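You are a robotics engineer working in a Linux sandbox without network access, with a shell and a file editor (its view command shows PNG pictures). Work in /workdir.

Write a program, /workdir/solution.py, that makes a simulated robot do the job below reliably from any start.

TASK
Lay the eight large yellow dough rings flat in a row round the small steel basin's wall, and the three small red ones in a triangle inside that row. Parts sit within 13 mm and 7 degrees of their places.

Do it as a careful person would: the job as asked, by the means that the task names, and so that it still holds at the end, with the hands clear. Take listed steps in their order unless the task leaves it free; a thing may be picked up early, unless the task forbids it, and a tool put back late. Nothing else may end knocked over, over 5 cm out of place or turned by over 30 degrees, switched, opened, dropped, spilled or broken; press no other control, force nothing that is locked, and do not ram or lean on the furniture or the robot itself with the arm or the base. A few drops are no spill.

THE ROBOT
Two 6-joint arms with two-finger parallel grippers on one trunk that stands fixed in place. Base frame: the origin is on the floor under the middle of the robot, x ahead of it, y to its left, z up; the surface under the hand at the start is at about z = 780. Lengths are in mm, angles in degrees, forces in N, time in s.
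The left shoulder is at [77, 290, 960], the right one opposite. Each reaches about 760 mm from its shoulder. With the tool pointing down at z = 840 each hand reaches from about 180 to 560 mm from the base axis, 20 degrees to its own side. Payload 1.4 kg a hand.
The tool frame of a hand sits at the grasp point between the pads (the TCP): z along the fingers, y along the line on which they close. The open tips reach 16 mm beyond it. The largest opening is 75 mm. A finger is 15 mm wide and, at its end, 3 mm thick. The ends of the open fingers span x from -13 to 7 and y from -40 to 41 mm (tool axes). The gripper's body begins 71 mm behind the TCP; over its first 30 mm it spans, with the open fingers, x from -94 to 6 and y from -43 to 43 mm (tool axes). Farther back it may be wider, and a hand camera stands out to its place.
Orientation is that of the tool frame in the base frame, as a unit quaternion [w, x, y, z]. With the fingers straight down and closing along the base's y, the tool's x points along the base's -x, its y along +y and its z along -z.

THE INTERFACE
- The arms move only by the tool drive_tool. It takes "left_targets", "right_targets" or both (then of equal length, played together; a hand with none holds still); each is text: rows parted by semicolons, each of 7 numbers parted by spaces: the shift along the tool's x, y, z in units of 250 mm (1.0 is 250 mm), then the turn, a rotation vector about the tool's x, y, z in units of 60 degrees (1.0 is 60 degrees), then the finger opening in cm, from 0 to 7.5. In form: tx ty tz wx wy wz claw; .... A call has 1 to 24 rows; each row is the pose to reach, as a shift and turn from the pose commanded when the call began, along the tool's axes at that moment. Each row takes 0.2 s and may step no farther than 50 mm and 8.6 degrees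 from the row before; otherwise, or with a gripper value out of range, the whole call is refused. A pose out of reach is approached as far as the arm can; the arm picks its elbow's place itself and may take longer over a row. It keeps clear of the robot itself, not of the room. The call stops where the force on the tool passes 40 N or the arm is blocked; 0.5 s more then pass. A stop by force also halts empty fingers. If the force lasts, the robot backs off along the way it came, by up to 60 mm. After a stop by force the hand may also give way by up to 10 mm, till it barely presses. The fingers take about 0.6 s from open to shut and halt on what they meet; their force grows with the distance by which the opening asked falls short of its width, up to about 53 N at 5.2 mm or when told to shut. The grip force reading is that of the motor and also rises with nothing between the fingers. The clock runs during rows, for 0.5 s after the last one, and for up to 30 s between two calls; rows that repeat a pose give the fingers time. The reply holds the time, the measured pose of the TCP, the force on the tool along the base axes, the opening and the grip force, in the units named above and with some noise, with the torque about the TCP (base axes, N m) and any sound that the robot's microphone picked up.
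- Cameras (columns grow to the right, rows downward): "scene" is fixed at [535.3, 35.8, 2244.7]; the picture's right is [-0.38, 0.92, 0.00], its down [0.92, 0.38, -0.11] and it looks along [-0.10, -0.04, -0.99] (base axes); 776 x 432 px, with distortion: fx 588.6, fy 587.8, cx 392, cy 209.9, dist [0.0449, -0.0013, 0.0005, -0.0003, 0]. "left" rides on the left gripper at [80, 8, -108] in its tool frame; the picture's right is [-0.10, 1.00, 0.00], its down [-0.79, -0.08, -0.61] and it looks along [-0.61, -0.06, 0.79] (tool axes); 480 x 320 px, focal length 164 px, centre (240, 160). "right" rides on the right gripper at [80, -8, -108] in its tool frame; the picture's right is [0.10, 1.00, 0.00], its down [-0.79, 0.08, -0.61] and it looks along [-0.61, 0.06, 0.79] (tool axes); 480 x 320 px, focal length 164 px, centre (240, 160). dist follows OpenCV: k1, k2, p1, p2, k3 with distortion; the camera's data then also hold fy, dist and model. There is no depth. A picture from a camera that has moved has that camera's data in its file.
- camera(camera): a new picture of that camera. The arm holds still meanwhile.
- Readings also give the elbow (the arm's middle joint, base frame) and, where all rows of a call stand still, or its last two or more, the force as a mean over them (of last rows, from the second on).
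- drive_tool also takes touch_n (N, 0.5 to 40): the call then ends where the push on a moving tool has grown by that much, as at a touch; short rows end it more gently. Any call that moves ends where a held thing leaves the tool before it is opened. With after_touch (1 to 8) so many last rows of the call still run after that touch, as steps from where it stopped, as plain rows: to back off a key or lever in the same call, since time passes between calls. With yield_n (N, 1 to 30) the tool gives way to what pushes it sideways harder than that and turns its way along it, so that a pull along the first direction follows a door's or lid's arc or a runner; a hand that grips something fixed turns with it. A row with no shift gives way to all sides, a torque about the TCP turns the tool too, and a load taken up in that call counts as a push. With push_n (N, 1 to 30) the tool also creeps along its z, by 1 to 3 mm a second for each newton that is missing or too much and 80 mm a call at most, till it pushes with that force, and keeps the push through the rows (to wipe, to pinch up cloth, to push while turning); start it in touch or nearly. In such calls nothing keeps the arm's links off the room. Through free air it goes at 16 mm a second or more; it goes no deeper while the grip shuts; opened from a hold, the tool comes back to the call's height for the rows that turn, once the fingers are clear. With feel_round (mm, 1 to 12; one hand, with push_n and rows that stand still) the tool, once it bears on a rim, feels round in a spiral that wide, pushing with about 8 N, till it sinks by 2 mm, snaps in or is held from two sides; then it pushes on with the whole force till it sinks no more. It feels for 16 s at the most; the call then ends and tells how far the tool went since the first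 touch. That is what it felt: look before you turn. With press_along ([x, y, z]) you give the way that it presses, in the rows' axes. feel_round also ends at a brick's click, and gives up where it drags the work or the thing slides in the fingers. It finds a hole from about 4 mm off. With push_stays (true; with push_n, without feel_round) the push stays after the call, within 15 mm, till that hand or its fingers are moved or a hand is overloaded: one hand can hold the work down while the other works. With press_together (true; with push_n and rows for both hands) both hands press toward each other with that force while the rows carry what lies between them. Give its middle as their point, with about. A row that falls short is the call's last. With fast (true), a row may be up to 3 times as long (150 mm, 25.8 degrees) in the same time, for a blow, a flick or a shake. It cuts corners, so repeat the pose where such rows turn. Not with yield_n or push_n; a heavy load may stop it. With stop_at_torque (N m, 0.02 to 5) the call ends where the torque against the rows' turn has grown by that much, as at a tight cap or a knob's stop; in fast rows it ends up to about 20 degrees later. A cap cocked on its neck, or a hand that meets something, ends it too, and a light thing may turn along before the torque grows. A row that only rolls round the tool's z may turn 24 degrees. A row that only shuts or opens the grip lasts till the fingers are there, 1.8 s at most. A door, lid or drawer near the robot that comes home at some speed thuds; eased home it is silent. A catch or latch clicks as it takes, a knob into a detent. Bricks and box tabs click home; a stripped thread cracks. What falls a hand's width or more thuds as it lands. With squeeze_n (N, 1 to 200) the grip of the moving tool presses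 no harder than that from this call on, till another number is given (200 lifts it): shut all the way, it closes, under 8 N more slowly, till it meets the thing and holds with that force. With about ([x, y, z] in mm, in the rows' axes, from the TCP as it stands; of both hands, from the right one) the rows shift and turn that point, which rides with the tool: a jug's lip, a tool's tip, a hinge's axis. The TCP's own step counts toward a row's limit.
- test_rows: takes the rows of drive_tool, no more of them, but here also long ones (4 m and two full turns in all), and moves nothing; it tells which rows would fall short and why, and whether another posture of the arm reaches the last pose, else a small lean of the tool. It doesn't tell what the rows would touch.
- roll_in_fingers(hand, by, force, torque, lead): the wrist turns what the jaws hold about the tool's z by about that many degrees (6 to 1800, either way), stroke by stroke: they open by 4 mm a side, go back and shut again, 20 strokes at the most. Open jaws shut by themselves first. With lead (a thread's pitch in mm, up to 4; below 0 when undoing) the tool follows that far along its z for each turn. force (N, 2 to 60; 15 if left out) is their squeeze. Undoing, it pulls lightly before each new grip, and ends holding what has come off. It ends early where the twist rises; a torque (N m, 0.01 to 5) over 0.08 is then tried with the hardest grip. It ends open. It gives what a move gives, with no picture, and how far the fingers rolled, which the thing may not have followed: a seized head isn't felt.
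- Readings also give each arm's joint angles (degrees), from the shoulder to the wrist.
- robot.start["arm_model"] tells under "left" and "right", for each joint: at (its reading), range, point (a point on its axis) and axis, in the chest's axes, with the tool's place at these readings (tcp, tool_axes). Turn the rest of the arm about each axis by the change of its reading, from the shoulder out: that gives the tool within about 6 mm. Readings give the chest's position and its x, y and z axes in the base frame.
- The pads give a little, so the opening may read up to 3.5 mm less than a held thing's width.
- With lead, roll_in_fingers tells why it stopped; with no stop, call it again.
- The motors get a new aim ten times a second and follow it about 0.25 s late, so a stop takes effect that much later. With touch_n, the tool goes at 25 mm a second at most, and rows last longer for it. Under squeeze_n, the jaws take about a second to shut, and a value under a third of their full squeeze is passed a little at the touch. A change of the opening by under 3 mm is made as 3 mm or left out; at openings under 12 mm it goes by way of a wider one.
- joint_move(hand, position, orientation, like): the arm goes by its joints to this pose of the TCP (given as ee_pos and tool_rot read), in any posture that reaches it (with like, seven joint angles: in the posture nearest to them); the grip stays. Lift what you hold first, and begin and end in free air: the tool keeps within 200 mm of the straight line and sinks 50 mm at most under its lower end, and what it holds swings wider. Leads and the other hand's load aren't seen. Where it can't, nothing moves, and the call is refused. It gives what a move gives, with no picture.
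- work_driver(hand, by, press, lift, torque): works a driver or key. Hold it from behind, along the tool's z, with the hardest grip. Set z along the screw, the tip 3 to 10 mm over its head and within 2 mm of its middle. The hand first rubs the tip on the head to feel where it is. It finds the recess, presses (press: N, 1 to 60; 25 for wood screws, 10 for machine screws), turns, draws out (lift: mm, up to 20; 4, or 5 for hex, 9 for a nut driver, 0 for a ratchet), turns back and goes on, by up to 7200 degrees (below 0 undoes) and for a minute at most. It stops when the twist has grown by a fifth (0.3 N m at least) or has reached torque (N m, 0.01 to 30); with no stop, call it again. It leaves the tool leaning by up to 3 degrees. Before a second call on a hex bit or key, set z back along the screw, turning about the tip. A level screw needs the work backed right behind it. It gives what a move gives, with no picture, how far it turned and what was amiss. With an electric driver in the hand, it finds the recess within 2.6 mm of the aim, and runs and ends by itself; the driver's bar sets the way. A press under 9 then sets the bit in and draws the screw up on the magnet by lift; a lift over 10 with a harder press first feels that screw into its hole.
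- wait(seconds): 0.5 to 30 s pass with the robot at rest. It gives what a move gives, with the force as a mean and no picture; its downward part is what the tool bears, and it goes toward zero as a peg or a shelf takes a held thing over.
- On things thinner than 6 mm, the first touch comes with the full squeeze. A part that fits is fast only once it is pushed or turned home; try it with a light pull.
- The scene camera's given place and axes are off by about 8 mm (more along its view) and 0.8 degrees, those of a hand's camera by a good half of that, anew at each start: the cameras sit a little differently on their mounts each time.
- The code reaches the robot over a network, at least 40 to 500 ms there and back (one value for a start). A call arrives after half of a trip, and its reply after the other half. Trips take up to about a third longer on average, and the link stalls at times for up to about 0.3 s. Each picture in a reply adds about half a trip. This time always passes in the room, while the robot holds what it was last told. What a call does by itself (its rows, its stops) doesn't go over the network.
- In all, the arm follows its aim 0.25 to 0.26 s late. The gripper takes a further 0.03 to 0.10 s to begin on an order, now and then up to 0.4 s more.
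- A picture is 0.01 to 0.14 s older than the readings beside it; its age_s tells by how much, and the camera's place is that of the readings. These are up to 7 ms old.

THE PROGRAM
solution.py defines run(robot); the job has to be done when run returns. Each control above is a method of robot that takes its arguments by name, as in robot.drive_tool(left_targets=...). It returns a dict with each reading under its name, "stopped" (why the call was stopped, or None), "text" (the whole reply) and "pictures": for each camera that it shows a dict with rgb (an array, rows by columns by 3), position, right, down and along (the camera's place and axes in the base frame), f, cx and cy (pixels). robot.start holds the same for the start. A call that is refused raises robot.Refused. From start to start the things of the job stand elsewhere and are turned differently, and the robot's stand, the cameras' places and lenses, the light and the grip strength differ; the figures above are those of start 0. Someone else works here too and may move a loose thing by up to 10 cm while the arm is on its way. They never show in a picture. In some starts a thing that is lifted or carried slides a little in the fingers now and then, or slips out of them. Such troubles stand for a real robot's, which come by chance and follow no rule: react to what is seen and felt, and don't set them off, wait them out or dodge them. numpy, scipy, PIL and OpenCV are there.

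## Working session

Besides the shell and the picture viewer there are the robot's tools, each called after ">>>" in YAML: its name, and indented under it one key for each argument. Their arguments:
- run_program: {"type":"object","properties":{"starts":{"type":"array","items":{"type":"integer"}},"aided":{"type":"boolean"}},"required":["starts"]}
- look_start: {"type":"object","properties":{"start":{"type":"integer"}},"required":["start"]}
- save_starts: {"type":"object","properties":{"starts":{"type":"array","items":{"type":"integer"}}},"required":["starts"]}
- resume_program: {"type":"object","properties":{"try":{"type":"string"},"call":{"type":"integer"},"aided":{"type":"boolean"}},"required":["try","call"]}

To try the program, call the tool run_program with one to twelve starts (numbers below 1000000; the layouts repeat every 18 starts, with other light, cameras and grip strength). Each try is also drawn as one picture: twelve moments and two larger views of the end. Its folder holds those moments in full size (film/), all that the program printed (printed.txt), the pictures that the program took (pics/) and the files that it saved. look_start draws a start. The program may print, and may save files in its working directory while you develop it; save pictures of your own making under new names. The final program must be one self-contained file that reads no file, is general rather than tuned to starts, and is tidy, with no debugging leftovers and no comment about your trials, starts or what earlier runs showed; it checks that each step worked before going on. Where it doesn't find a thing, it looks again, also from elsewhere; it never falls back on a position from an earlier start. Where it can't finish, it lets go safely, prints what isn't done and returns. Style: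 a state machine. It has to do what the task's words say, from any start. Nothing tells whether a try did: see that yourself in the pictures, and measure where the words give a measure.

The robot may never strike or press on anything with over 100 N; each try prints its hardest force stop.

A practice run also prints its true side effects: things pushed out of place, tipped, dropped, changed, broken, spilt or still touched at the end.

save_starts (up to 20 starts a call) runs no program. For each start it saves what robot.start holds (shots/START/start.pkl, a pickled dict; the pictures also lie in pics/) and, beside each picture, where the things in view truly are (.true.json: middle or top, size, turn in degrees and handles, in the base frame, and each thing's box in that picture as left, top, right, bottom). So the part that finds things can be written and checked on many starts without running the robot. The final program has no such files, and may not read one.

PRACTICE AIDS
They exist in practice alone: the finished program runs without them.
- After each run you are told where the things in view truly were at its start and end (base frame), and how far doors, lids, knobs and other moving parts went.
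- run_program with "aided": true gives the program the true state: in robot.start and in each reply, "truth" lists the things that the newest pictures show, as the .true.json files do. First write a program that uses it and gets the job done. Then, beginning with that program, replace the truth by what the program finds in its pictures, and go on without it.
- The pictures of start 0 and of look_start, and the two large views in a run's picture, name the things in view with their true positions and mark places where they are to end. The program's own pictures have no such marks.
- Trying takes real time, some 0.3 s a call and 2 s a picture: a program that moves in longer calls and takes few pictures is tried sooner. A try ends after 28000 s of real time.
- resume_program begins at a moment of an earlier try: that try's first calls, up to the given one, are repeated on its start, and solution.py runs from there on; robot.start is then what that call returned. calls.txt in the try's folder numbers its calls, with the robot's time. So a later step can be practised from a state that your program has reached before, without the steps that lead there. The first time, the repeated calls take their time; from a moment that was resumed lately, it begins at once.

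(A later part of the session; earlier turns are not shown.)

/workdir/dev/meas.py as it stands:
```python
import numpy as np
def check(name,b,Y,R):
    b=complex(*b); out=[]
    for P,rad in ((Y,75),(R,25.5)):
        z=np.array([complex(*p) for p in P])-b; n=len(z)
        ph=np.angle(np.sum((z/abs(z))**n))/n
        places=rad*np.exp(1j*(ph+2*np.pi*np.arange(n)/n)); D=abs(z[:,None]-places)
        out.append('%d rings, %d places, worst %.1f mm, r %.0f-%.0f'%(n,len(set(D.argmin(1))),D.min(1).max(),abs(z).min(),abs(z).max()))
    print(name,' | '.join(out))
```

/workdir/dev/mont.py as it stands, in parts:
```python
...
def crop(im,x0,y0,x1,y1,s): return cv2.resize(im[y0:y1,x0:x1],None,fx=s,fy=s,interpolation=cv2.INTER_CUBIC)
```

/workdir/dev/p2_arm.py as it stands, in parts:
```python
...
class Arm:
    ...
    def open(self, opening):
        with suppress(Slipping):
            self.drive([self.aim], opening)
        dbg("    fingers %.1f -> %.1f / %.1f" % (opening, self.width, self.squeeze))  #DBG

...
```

View /workdir/dev/ends058.png

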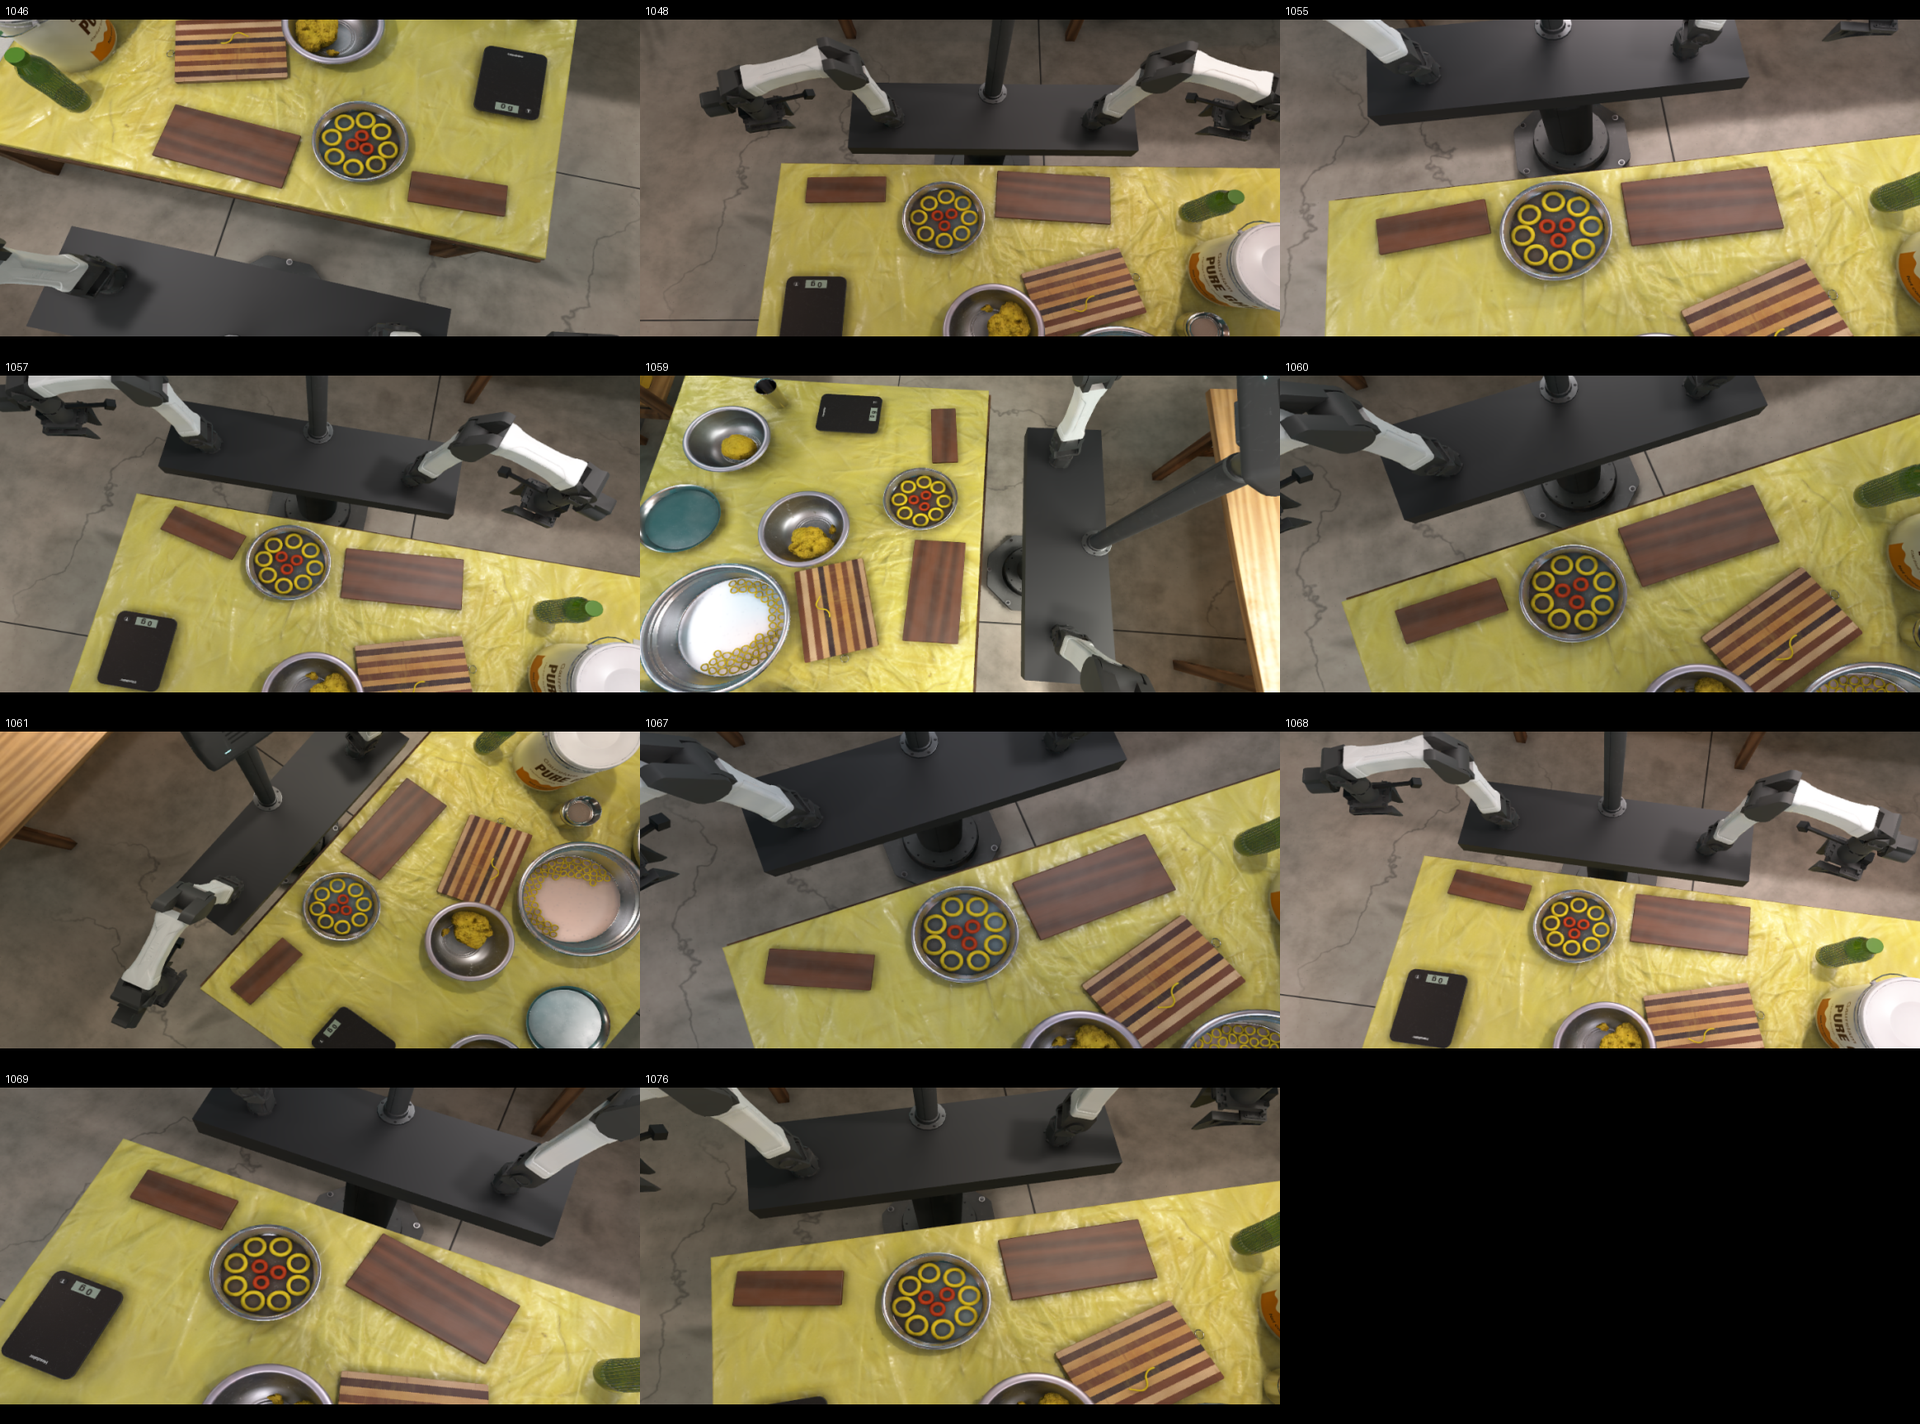

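```bash
cd /workdir; python - <<'E'
import glob
import numpy as np
from PIL import Image, ImageDraw
ds=[d for d in sorted(glob.glob('runs/058_*')) if not d.endswith('1067')]
cen={'1046':(361,121),'1048':(303,198),'1055':(276,210),'1057':(288,187),'1059':(280,123),'1060':(293,217),'1061':(342,174),'1068':(295,194),'1069':(266,184),'1076':(296,212)}
tiles=[]
for d in ds:
    cx,cy=cen[d[-4:]]
    im=Image.open(d+'/film.png').convert('RGB').crop((max(0,cx-260),622+cy-90,max(0,cx-260)+520,622+cy+90)).resize((1560,540),Image.LANCZOS)
    ImageDraw.Draw(im).text((5,5),d[-4:],fill=(255,255,255))
    tiles.append(im)
for k in range(0,10,2):
    s=Image.new('RGB',(1560,1080))
    for j in range(2): s.paste(tiles[k+j],(0,540*j))
    s.save('dev/lab058_%d.png'%(k//2))
E
```

```text
(no output)
```

View /workdir/dev/lab058_0.png

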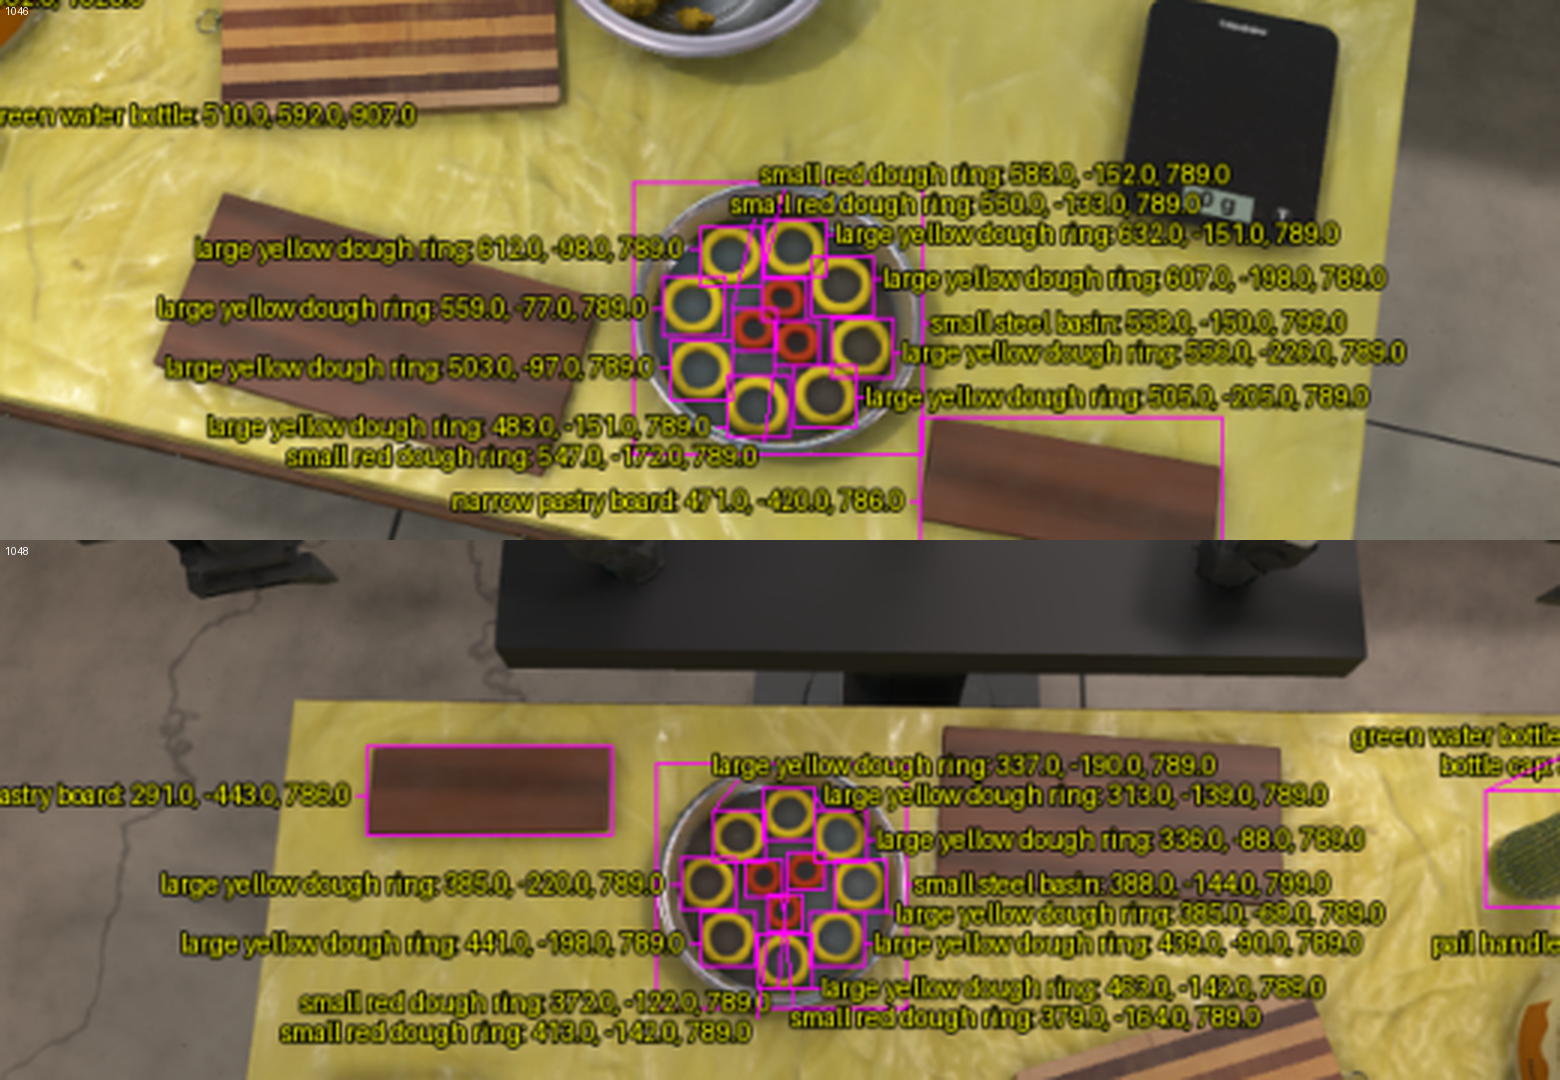

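View /workdir/dev/lab058_1.png

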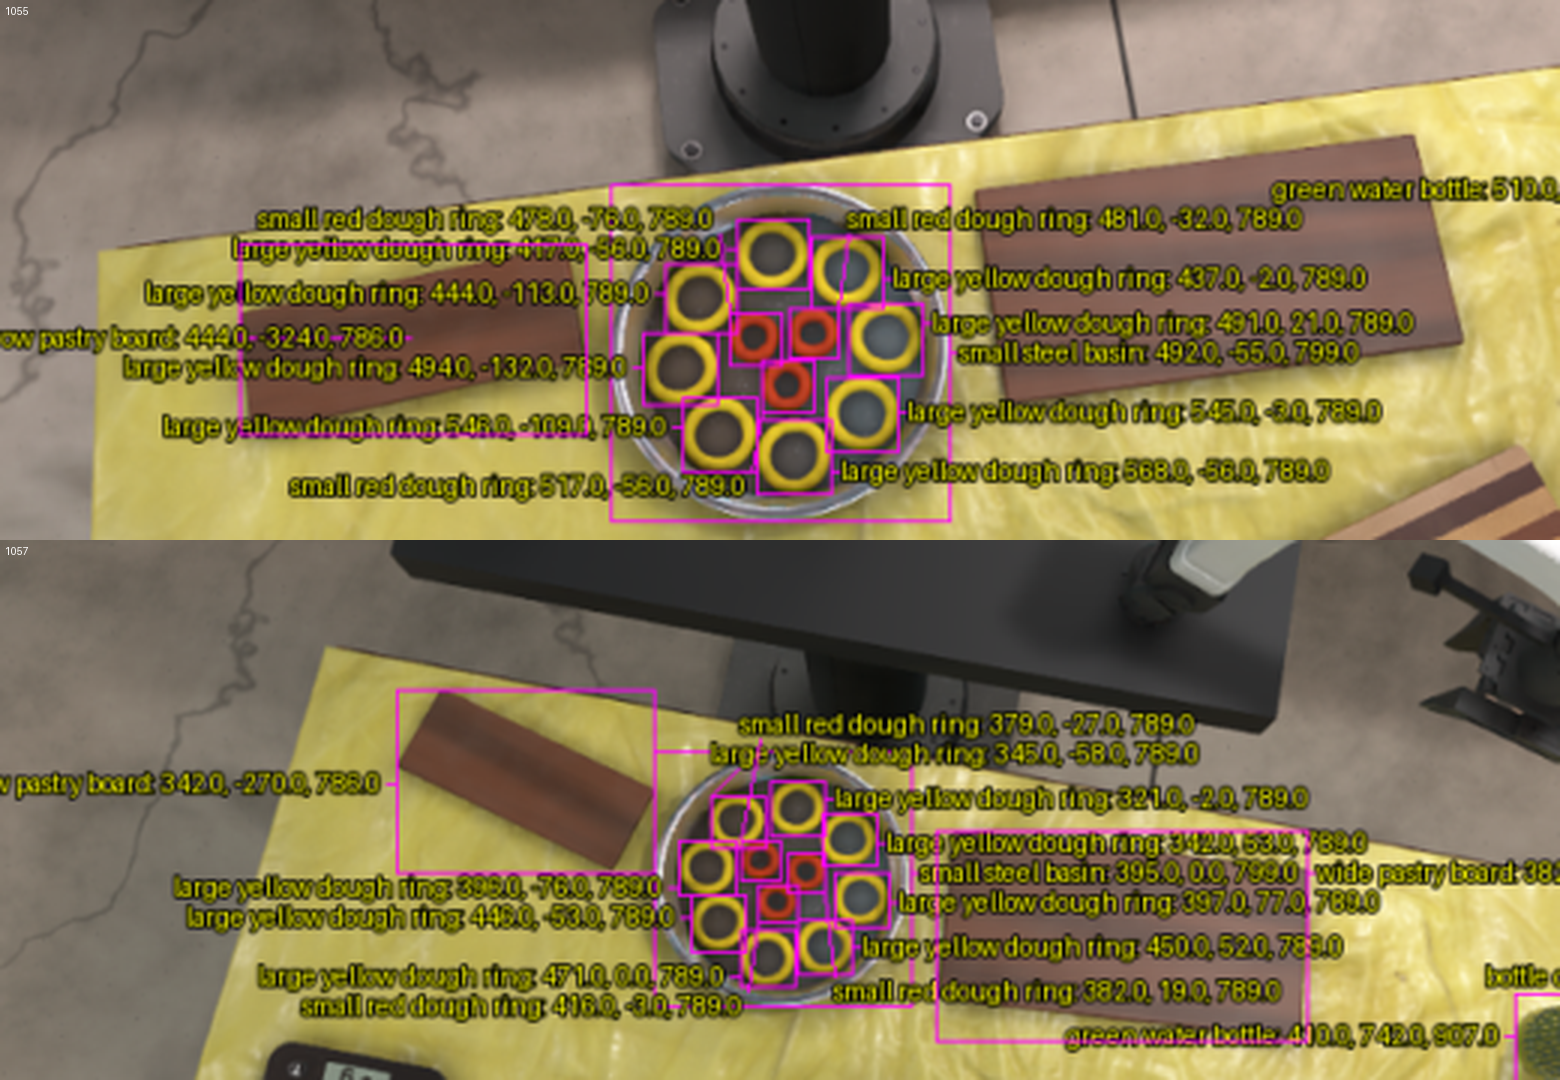

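View /workdir/dev/lab058_2.png

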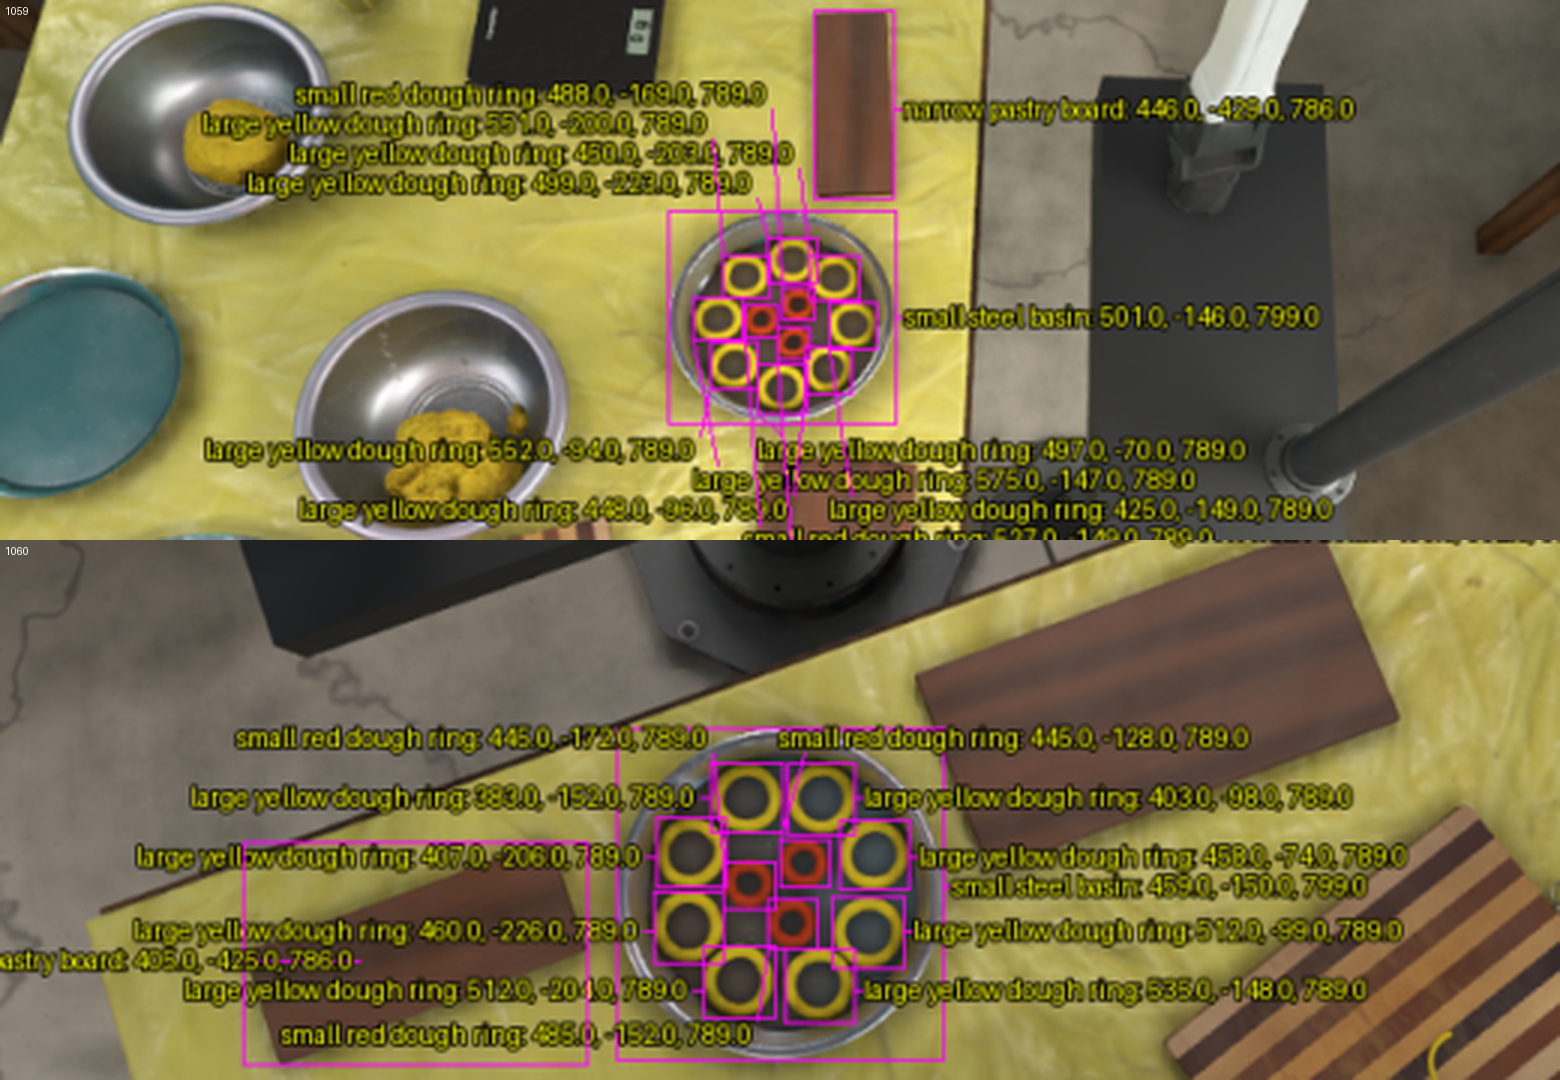

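View /workdir/dev/lab058_3.png

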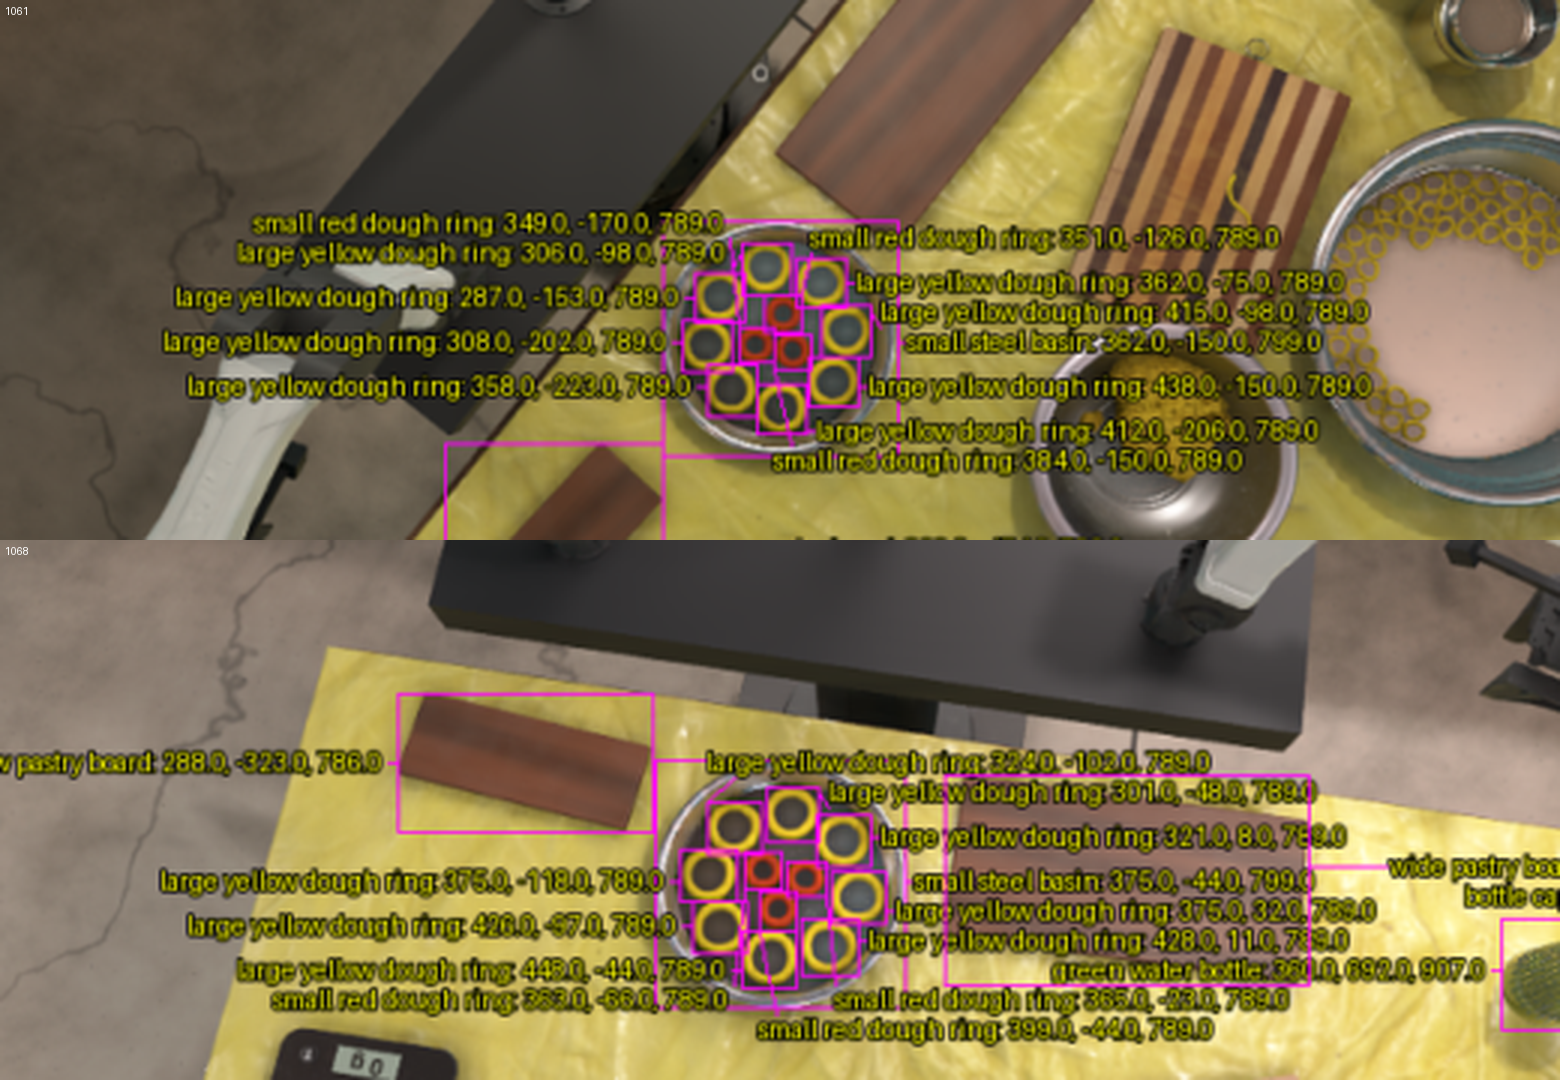

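View /workdir/dev/lab058_4.png

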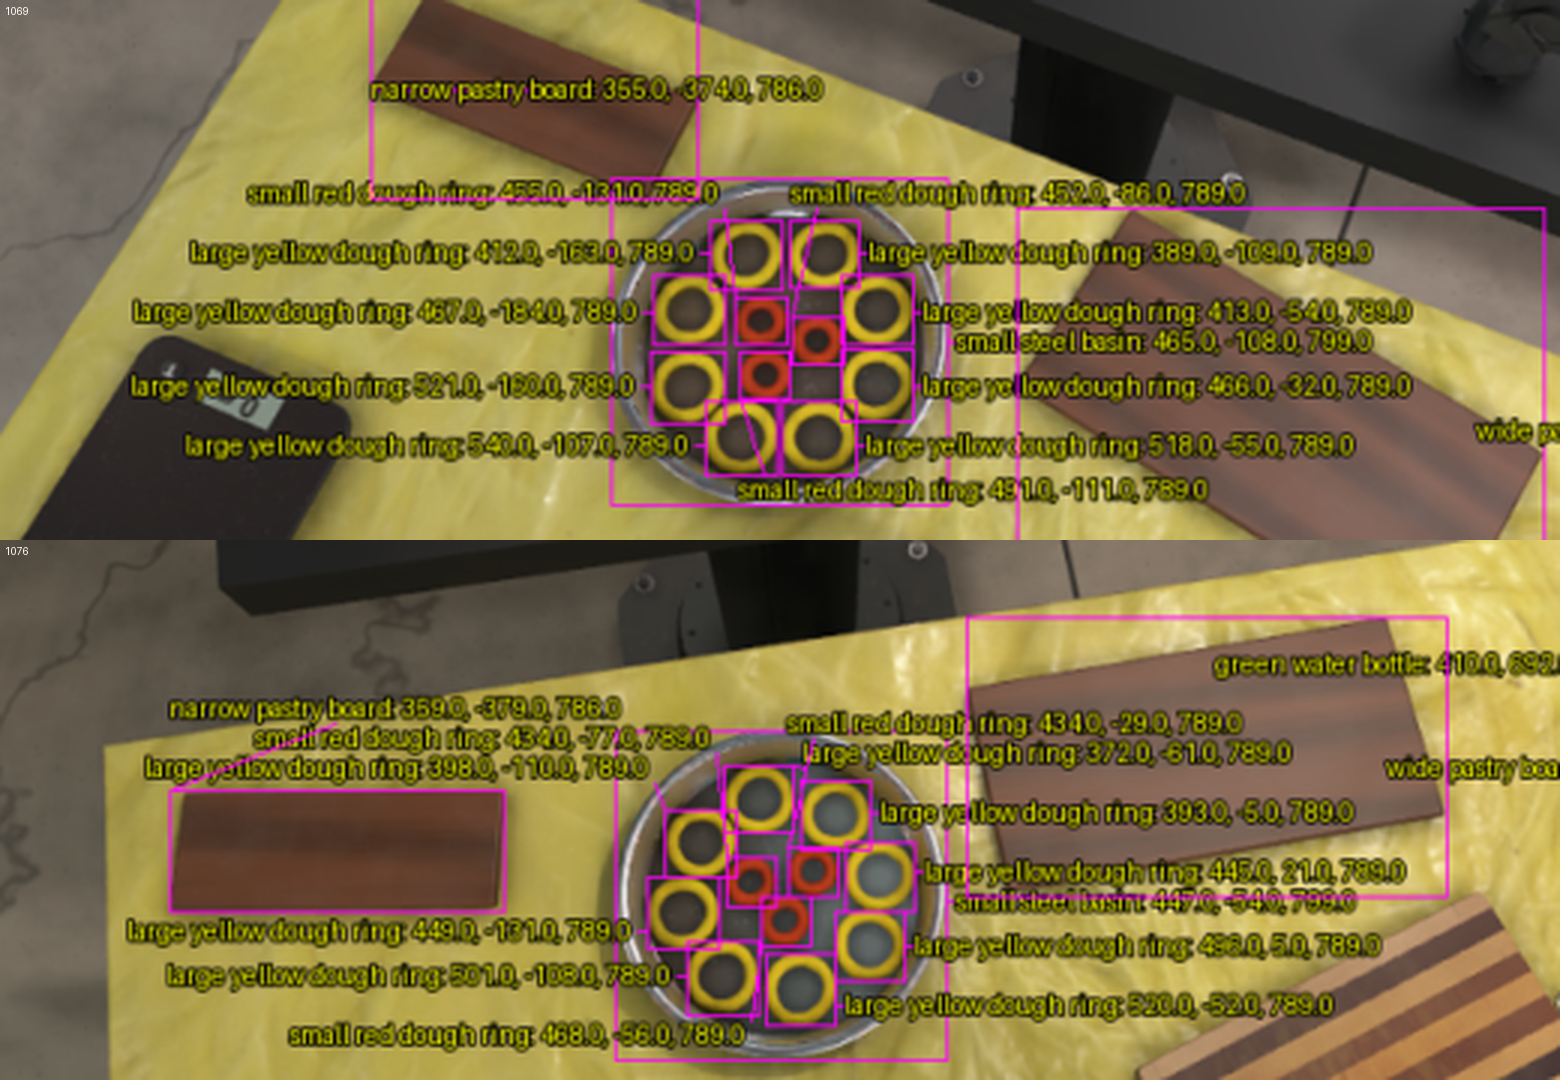

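```bash
cd /workdir; python - <<'E'
import sys
sys.path.insert(0,'dev')
from meas import check
from PIL import Image
check('1046',(558,-150),[(612,-98),(559,-77),(503,-97),(483,-151),(632,-151),(607,-198),(556,-226),(505,-205)],[(583,-152),(550,-133),(547,-172)])
check('1048',(388,-144),[(337,-190),(313,-139),(336,-88),(385,-69),(439,-90),(463,-142),(385,-220),(441,-198)],[(372,-122),(413,-142),(379,-164)])
check('1055',(492,-55),[(417,-56),(444,-113),(494,-132),(546,-109),(437,-2),(491,21),(545,-3),(568,-56)],[(478,-76),(481,-32),(517,-56)])
check('1057',(395,0),[(345,-58),(321,-2),(342,53),(397,77),(450,52),(471,0),(446,-53),(396,-76)],[(379,-27),(382,19),(416,-3)])
check('1060',(459,-150),[(383,-152),(407,-206),(460,-226),(512,-204),(403,-98),(458,-74),(512,-99),(535,-148)],[(445,-172),(445,-128),(485,-152)])
check('1061',(362,-150),[(306,-98),(287,-153),(308,-202),(358,-223),(362,-75),(415,-98),(438,-150),(412,-206)],[(349,-170),(351,-126),(384,-150)])
check('1068',(375,-44),[(324,-102),(301,-48),(321,8),(375,32),(428,11),(375,-118),(426,-97),(448,-44)],[(363,-66),(365,-23),(399,-44)])
check('1069',(465,-108),[(412,-163),(467,-184),(521,-160),(540,-107),(389,-109),(413,-54),(466,-32),(518,-55)],[(455,-131),(452,-86),(491,-111)])
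check('1076',(447,-54),[(398,-110),(449,-131),(501,-108),(372,-61),(393,-5),(445,21),(496,5),(520,-52)],[(434,-77),(434,-29),(468,-56)])
Image.open('runs/058_start1059/film.png').crop((60,622+150,540,622+260)).resize((1440,330),Image.LANCZOS).save('dev/lab058_1059.png')
E
```

```text
1046 8 rings, 8 places, worst 6.5 mm, r 69-76 | 3 rings, 3 places, worst 6.8 mm, r 19-25
1048 8 rings, 8 places, worst 6.9 mm, r 69-76 | 3 rings, 3 places, worst 3.6 mm, r 22-27
1055 8 rings, 8 places, worst 5.8 mm, r 74-77 | 3 rings, 3 places, worst 0.7 mm, r 25-25
1057 8 rings, 8 places, worst 5.5 mm, r 74-77 | 3 rings, 3 places, worst 5.9 mm, r 21-31
1060 8 rings, 8 places, worst 3.0 mm, r 74-76 | 3 rings, 3 places, worst 1.9 mm, r 26-26
1061 8 rings, 8 places, worst 4.0 mm, r 73-76 | 3 rings, 3 places, worst 3.7 mm, r 22-26
1068 8 rings, 8 places, worst 4.2 mm, r 73-77 | 3 rings, 3 places, worst 2.7 mm, r 23-25
1069 8 rings, 8 places, worst 2.5 mm, r 75-76 | 3 rings, 3 places, worst 3.1 mm, r 25-26
1076 8 rings, 8 places, worst 3.8 mm, r 73-77 | 3 rings, 3 places, worst 4.6 mm, r 21-28
```

View /workdir/dev/lab058_1059.png

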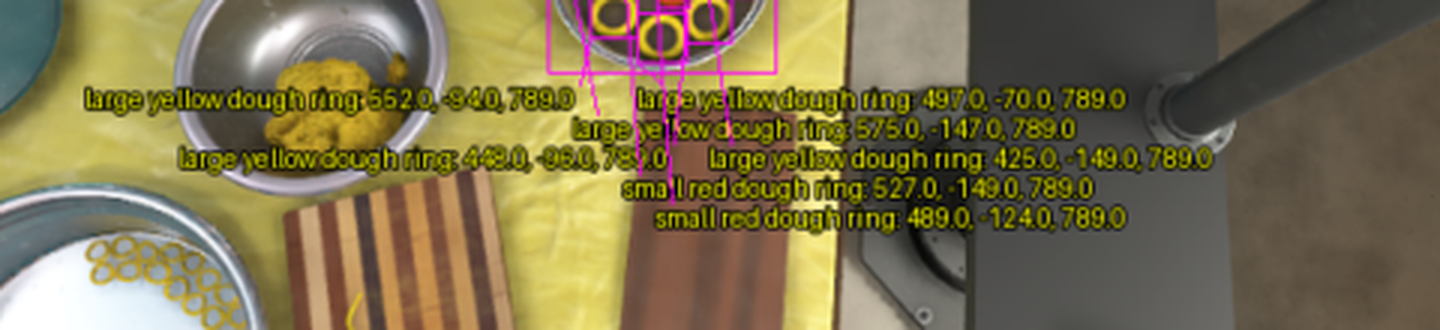

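```bash
cd /workdir; python - <<'E'
import sys
sys.path.insert(0,'dev')
from meas import check
check('1059',(501,-146),[(551,-200),(450,-203),(499,-223),(552,-94),(497,-70),(575,-147),(448,-96),(425,-149)],[(488,-169),(527,-149),(489,-124)])
E
```

```text
1059 8 rings, 8 places, worst 4.1 mm, r 73-77 | 3 rings, 3 places, worst 2.0 mm, r 25-26
```

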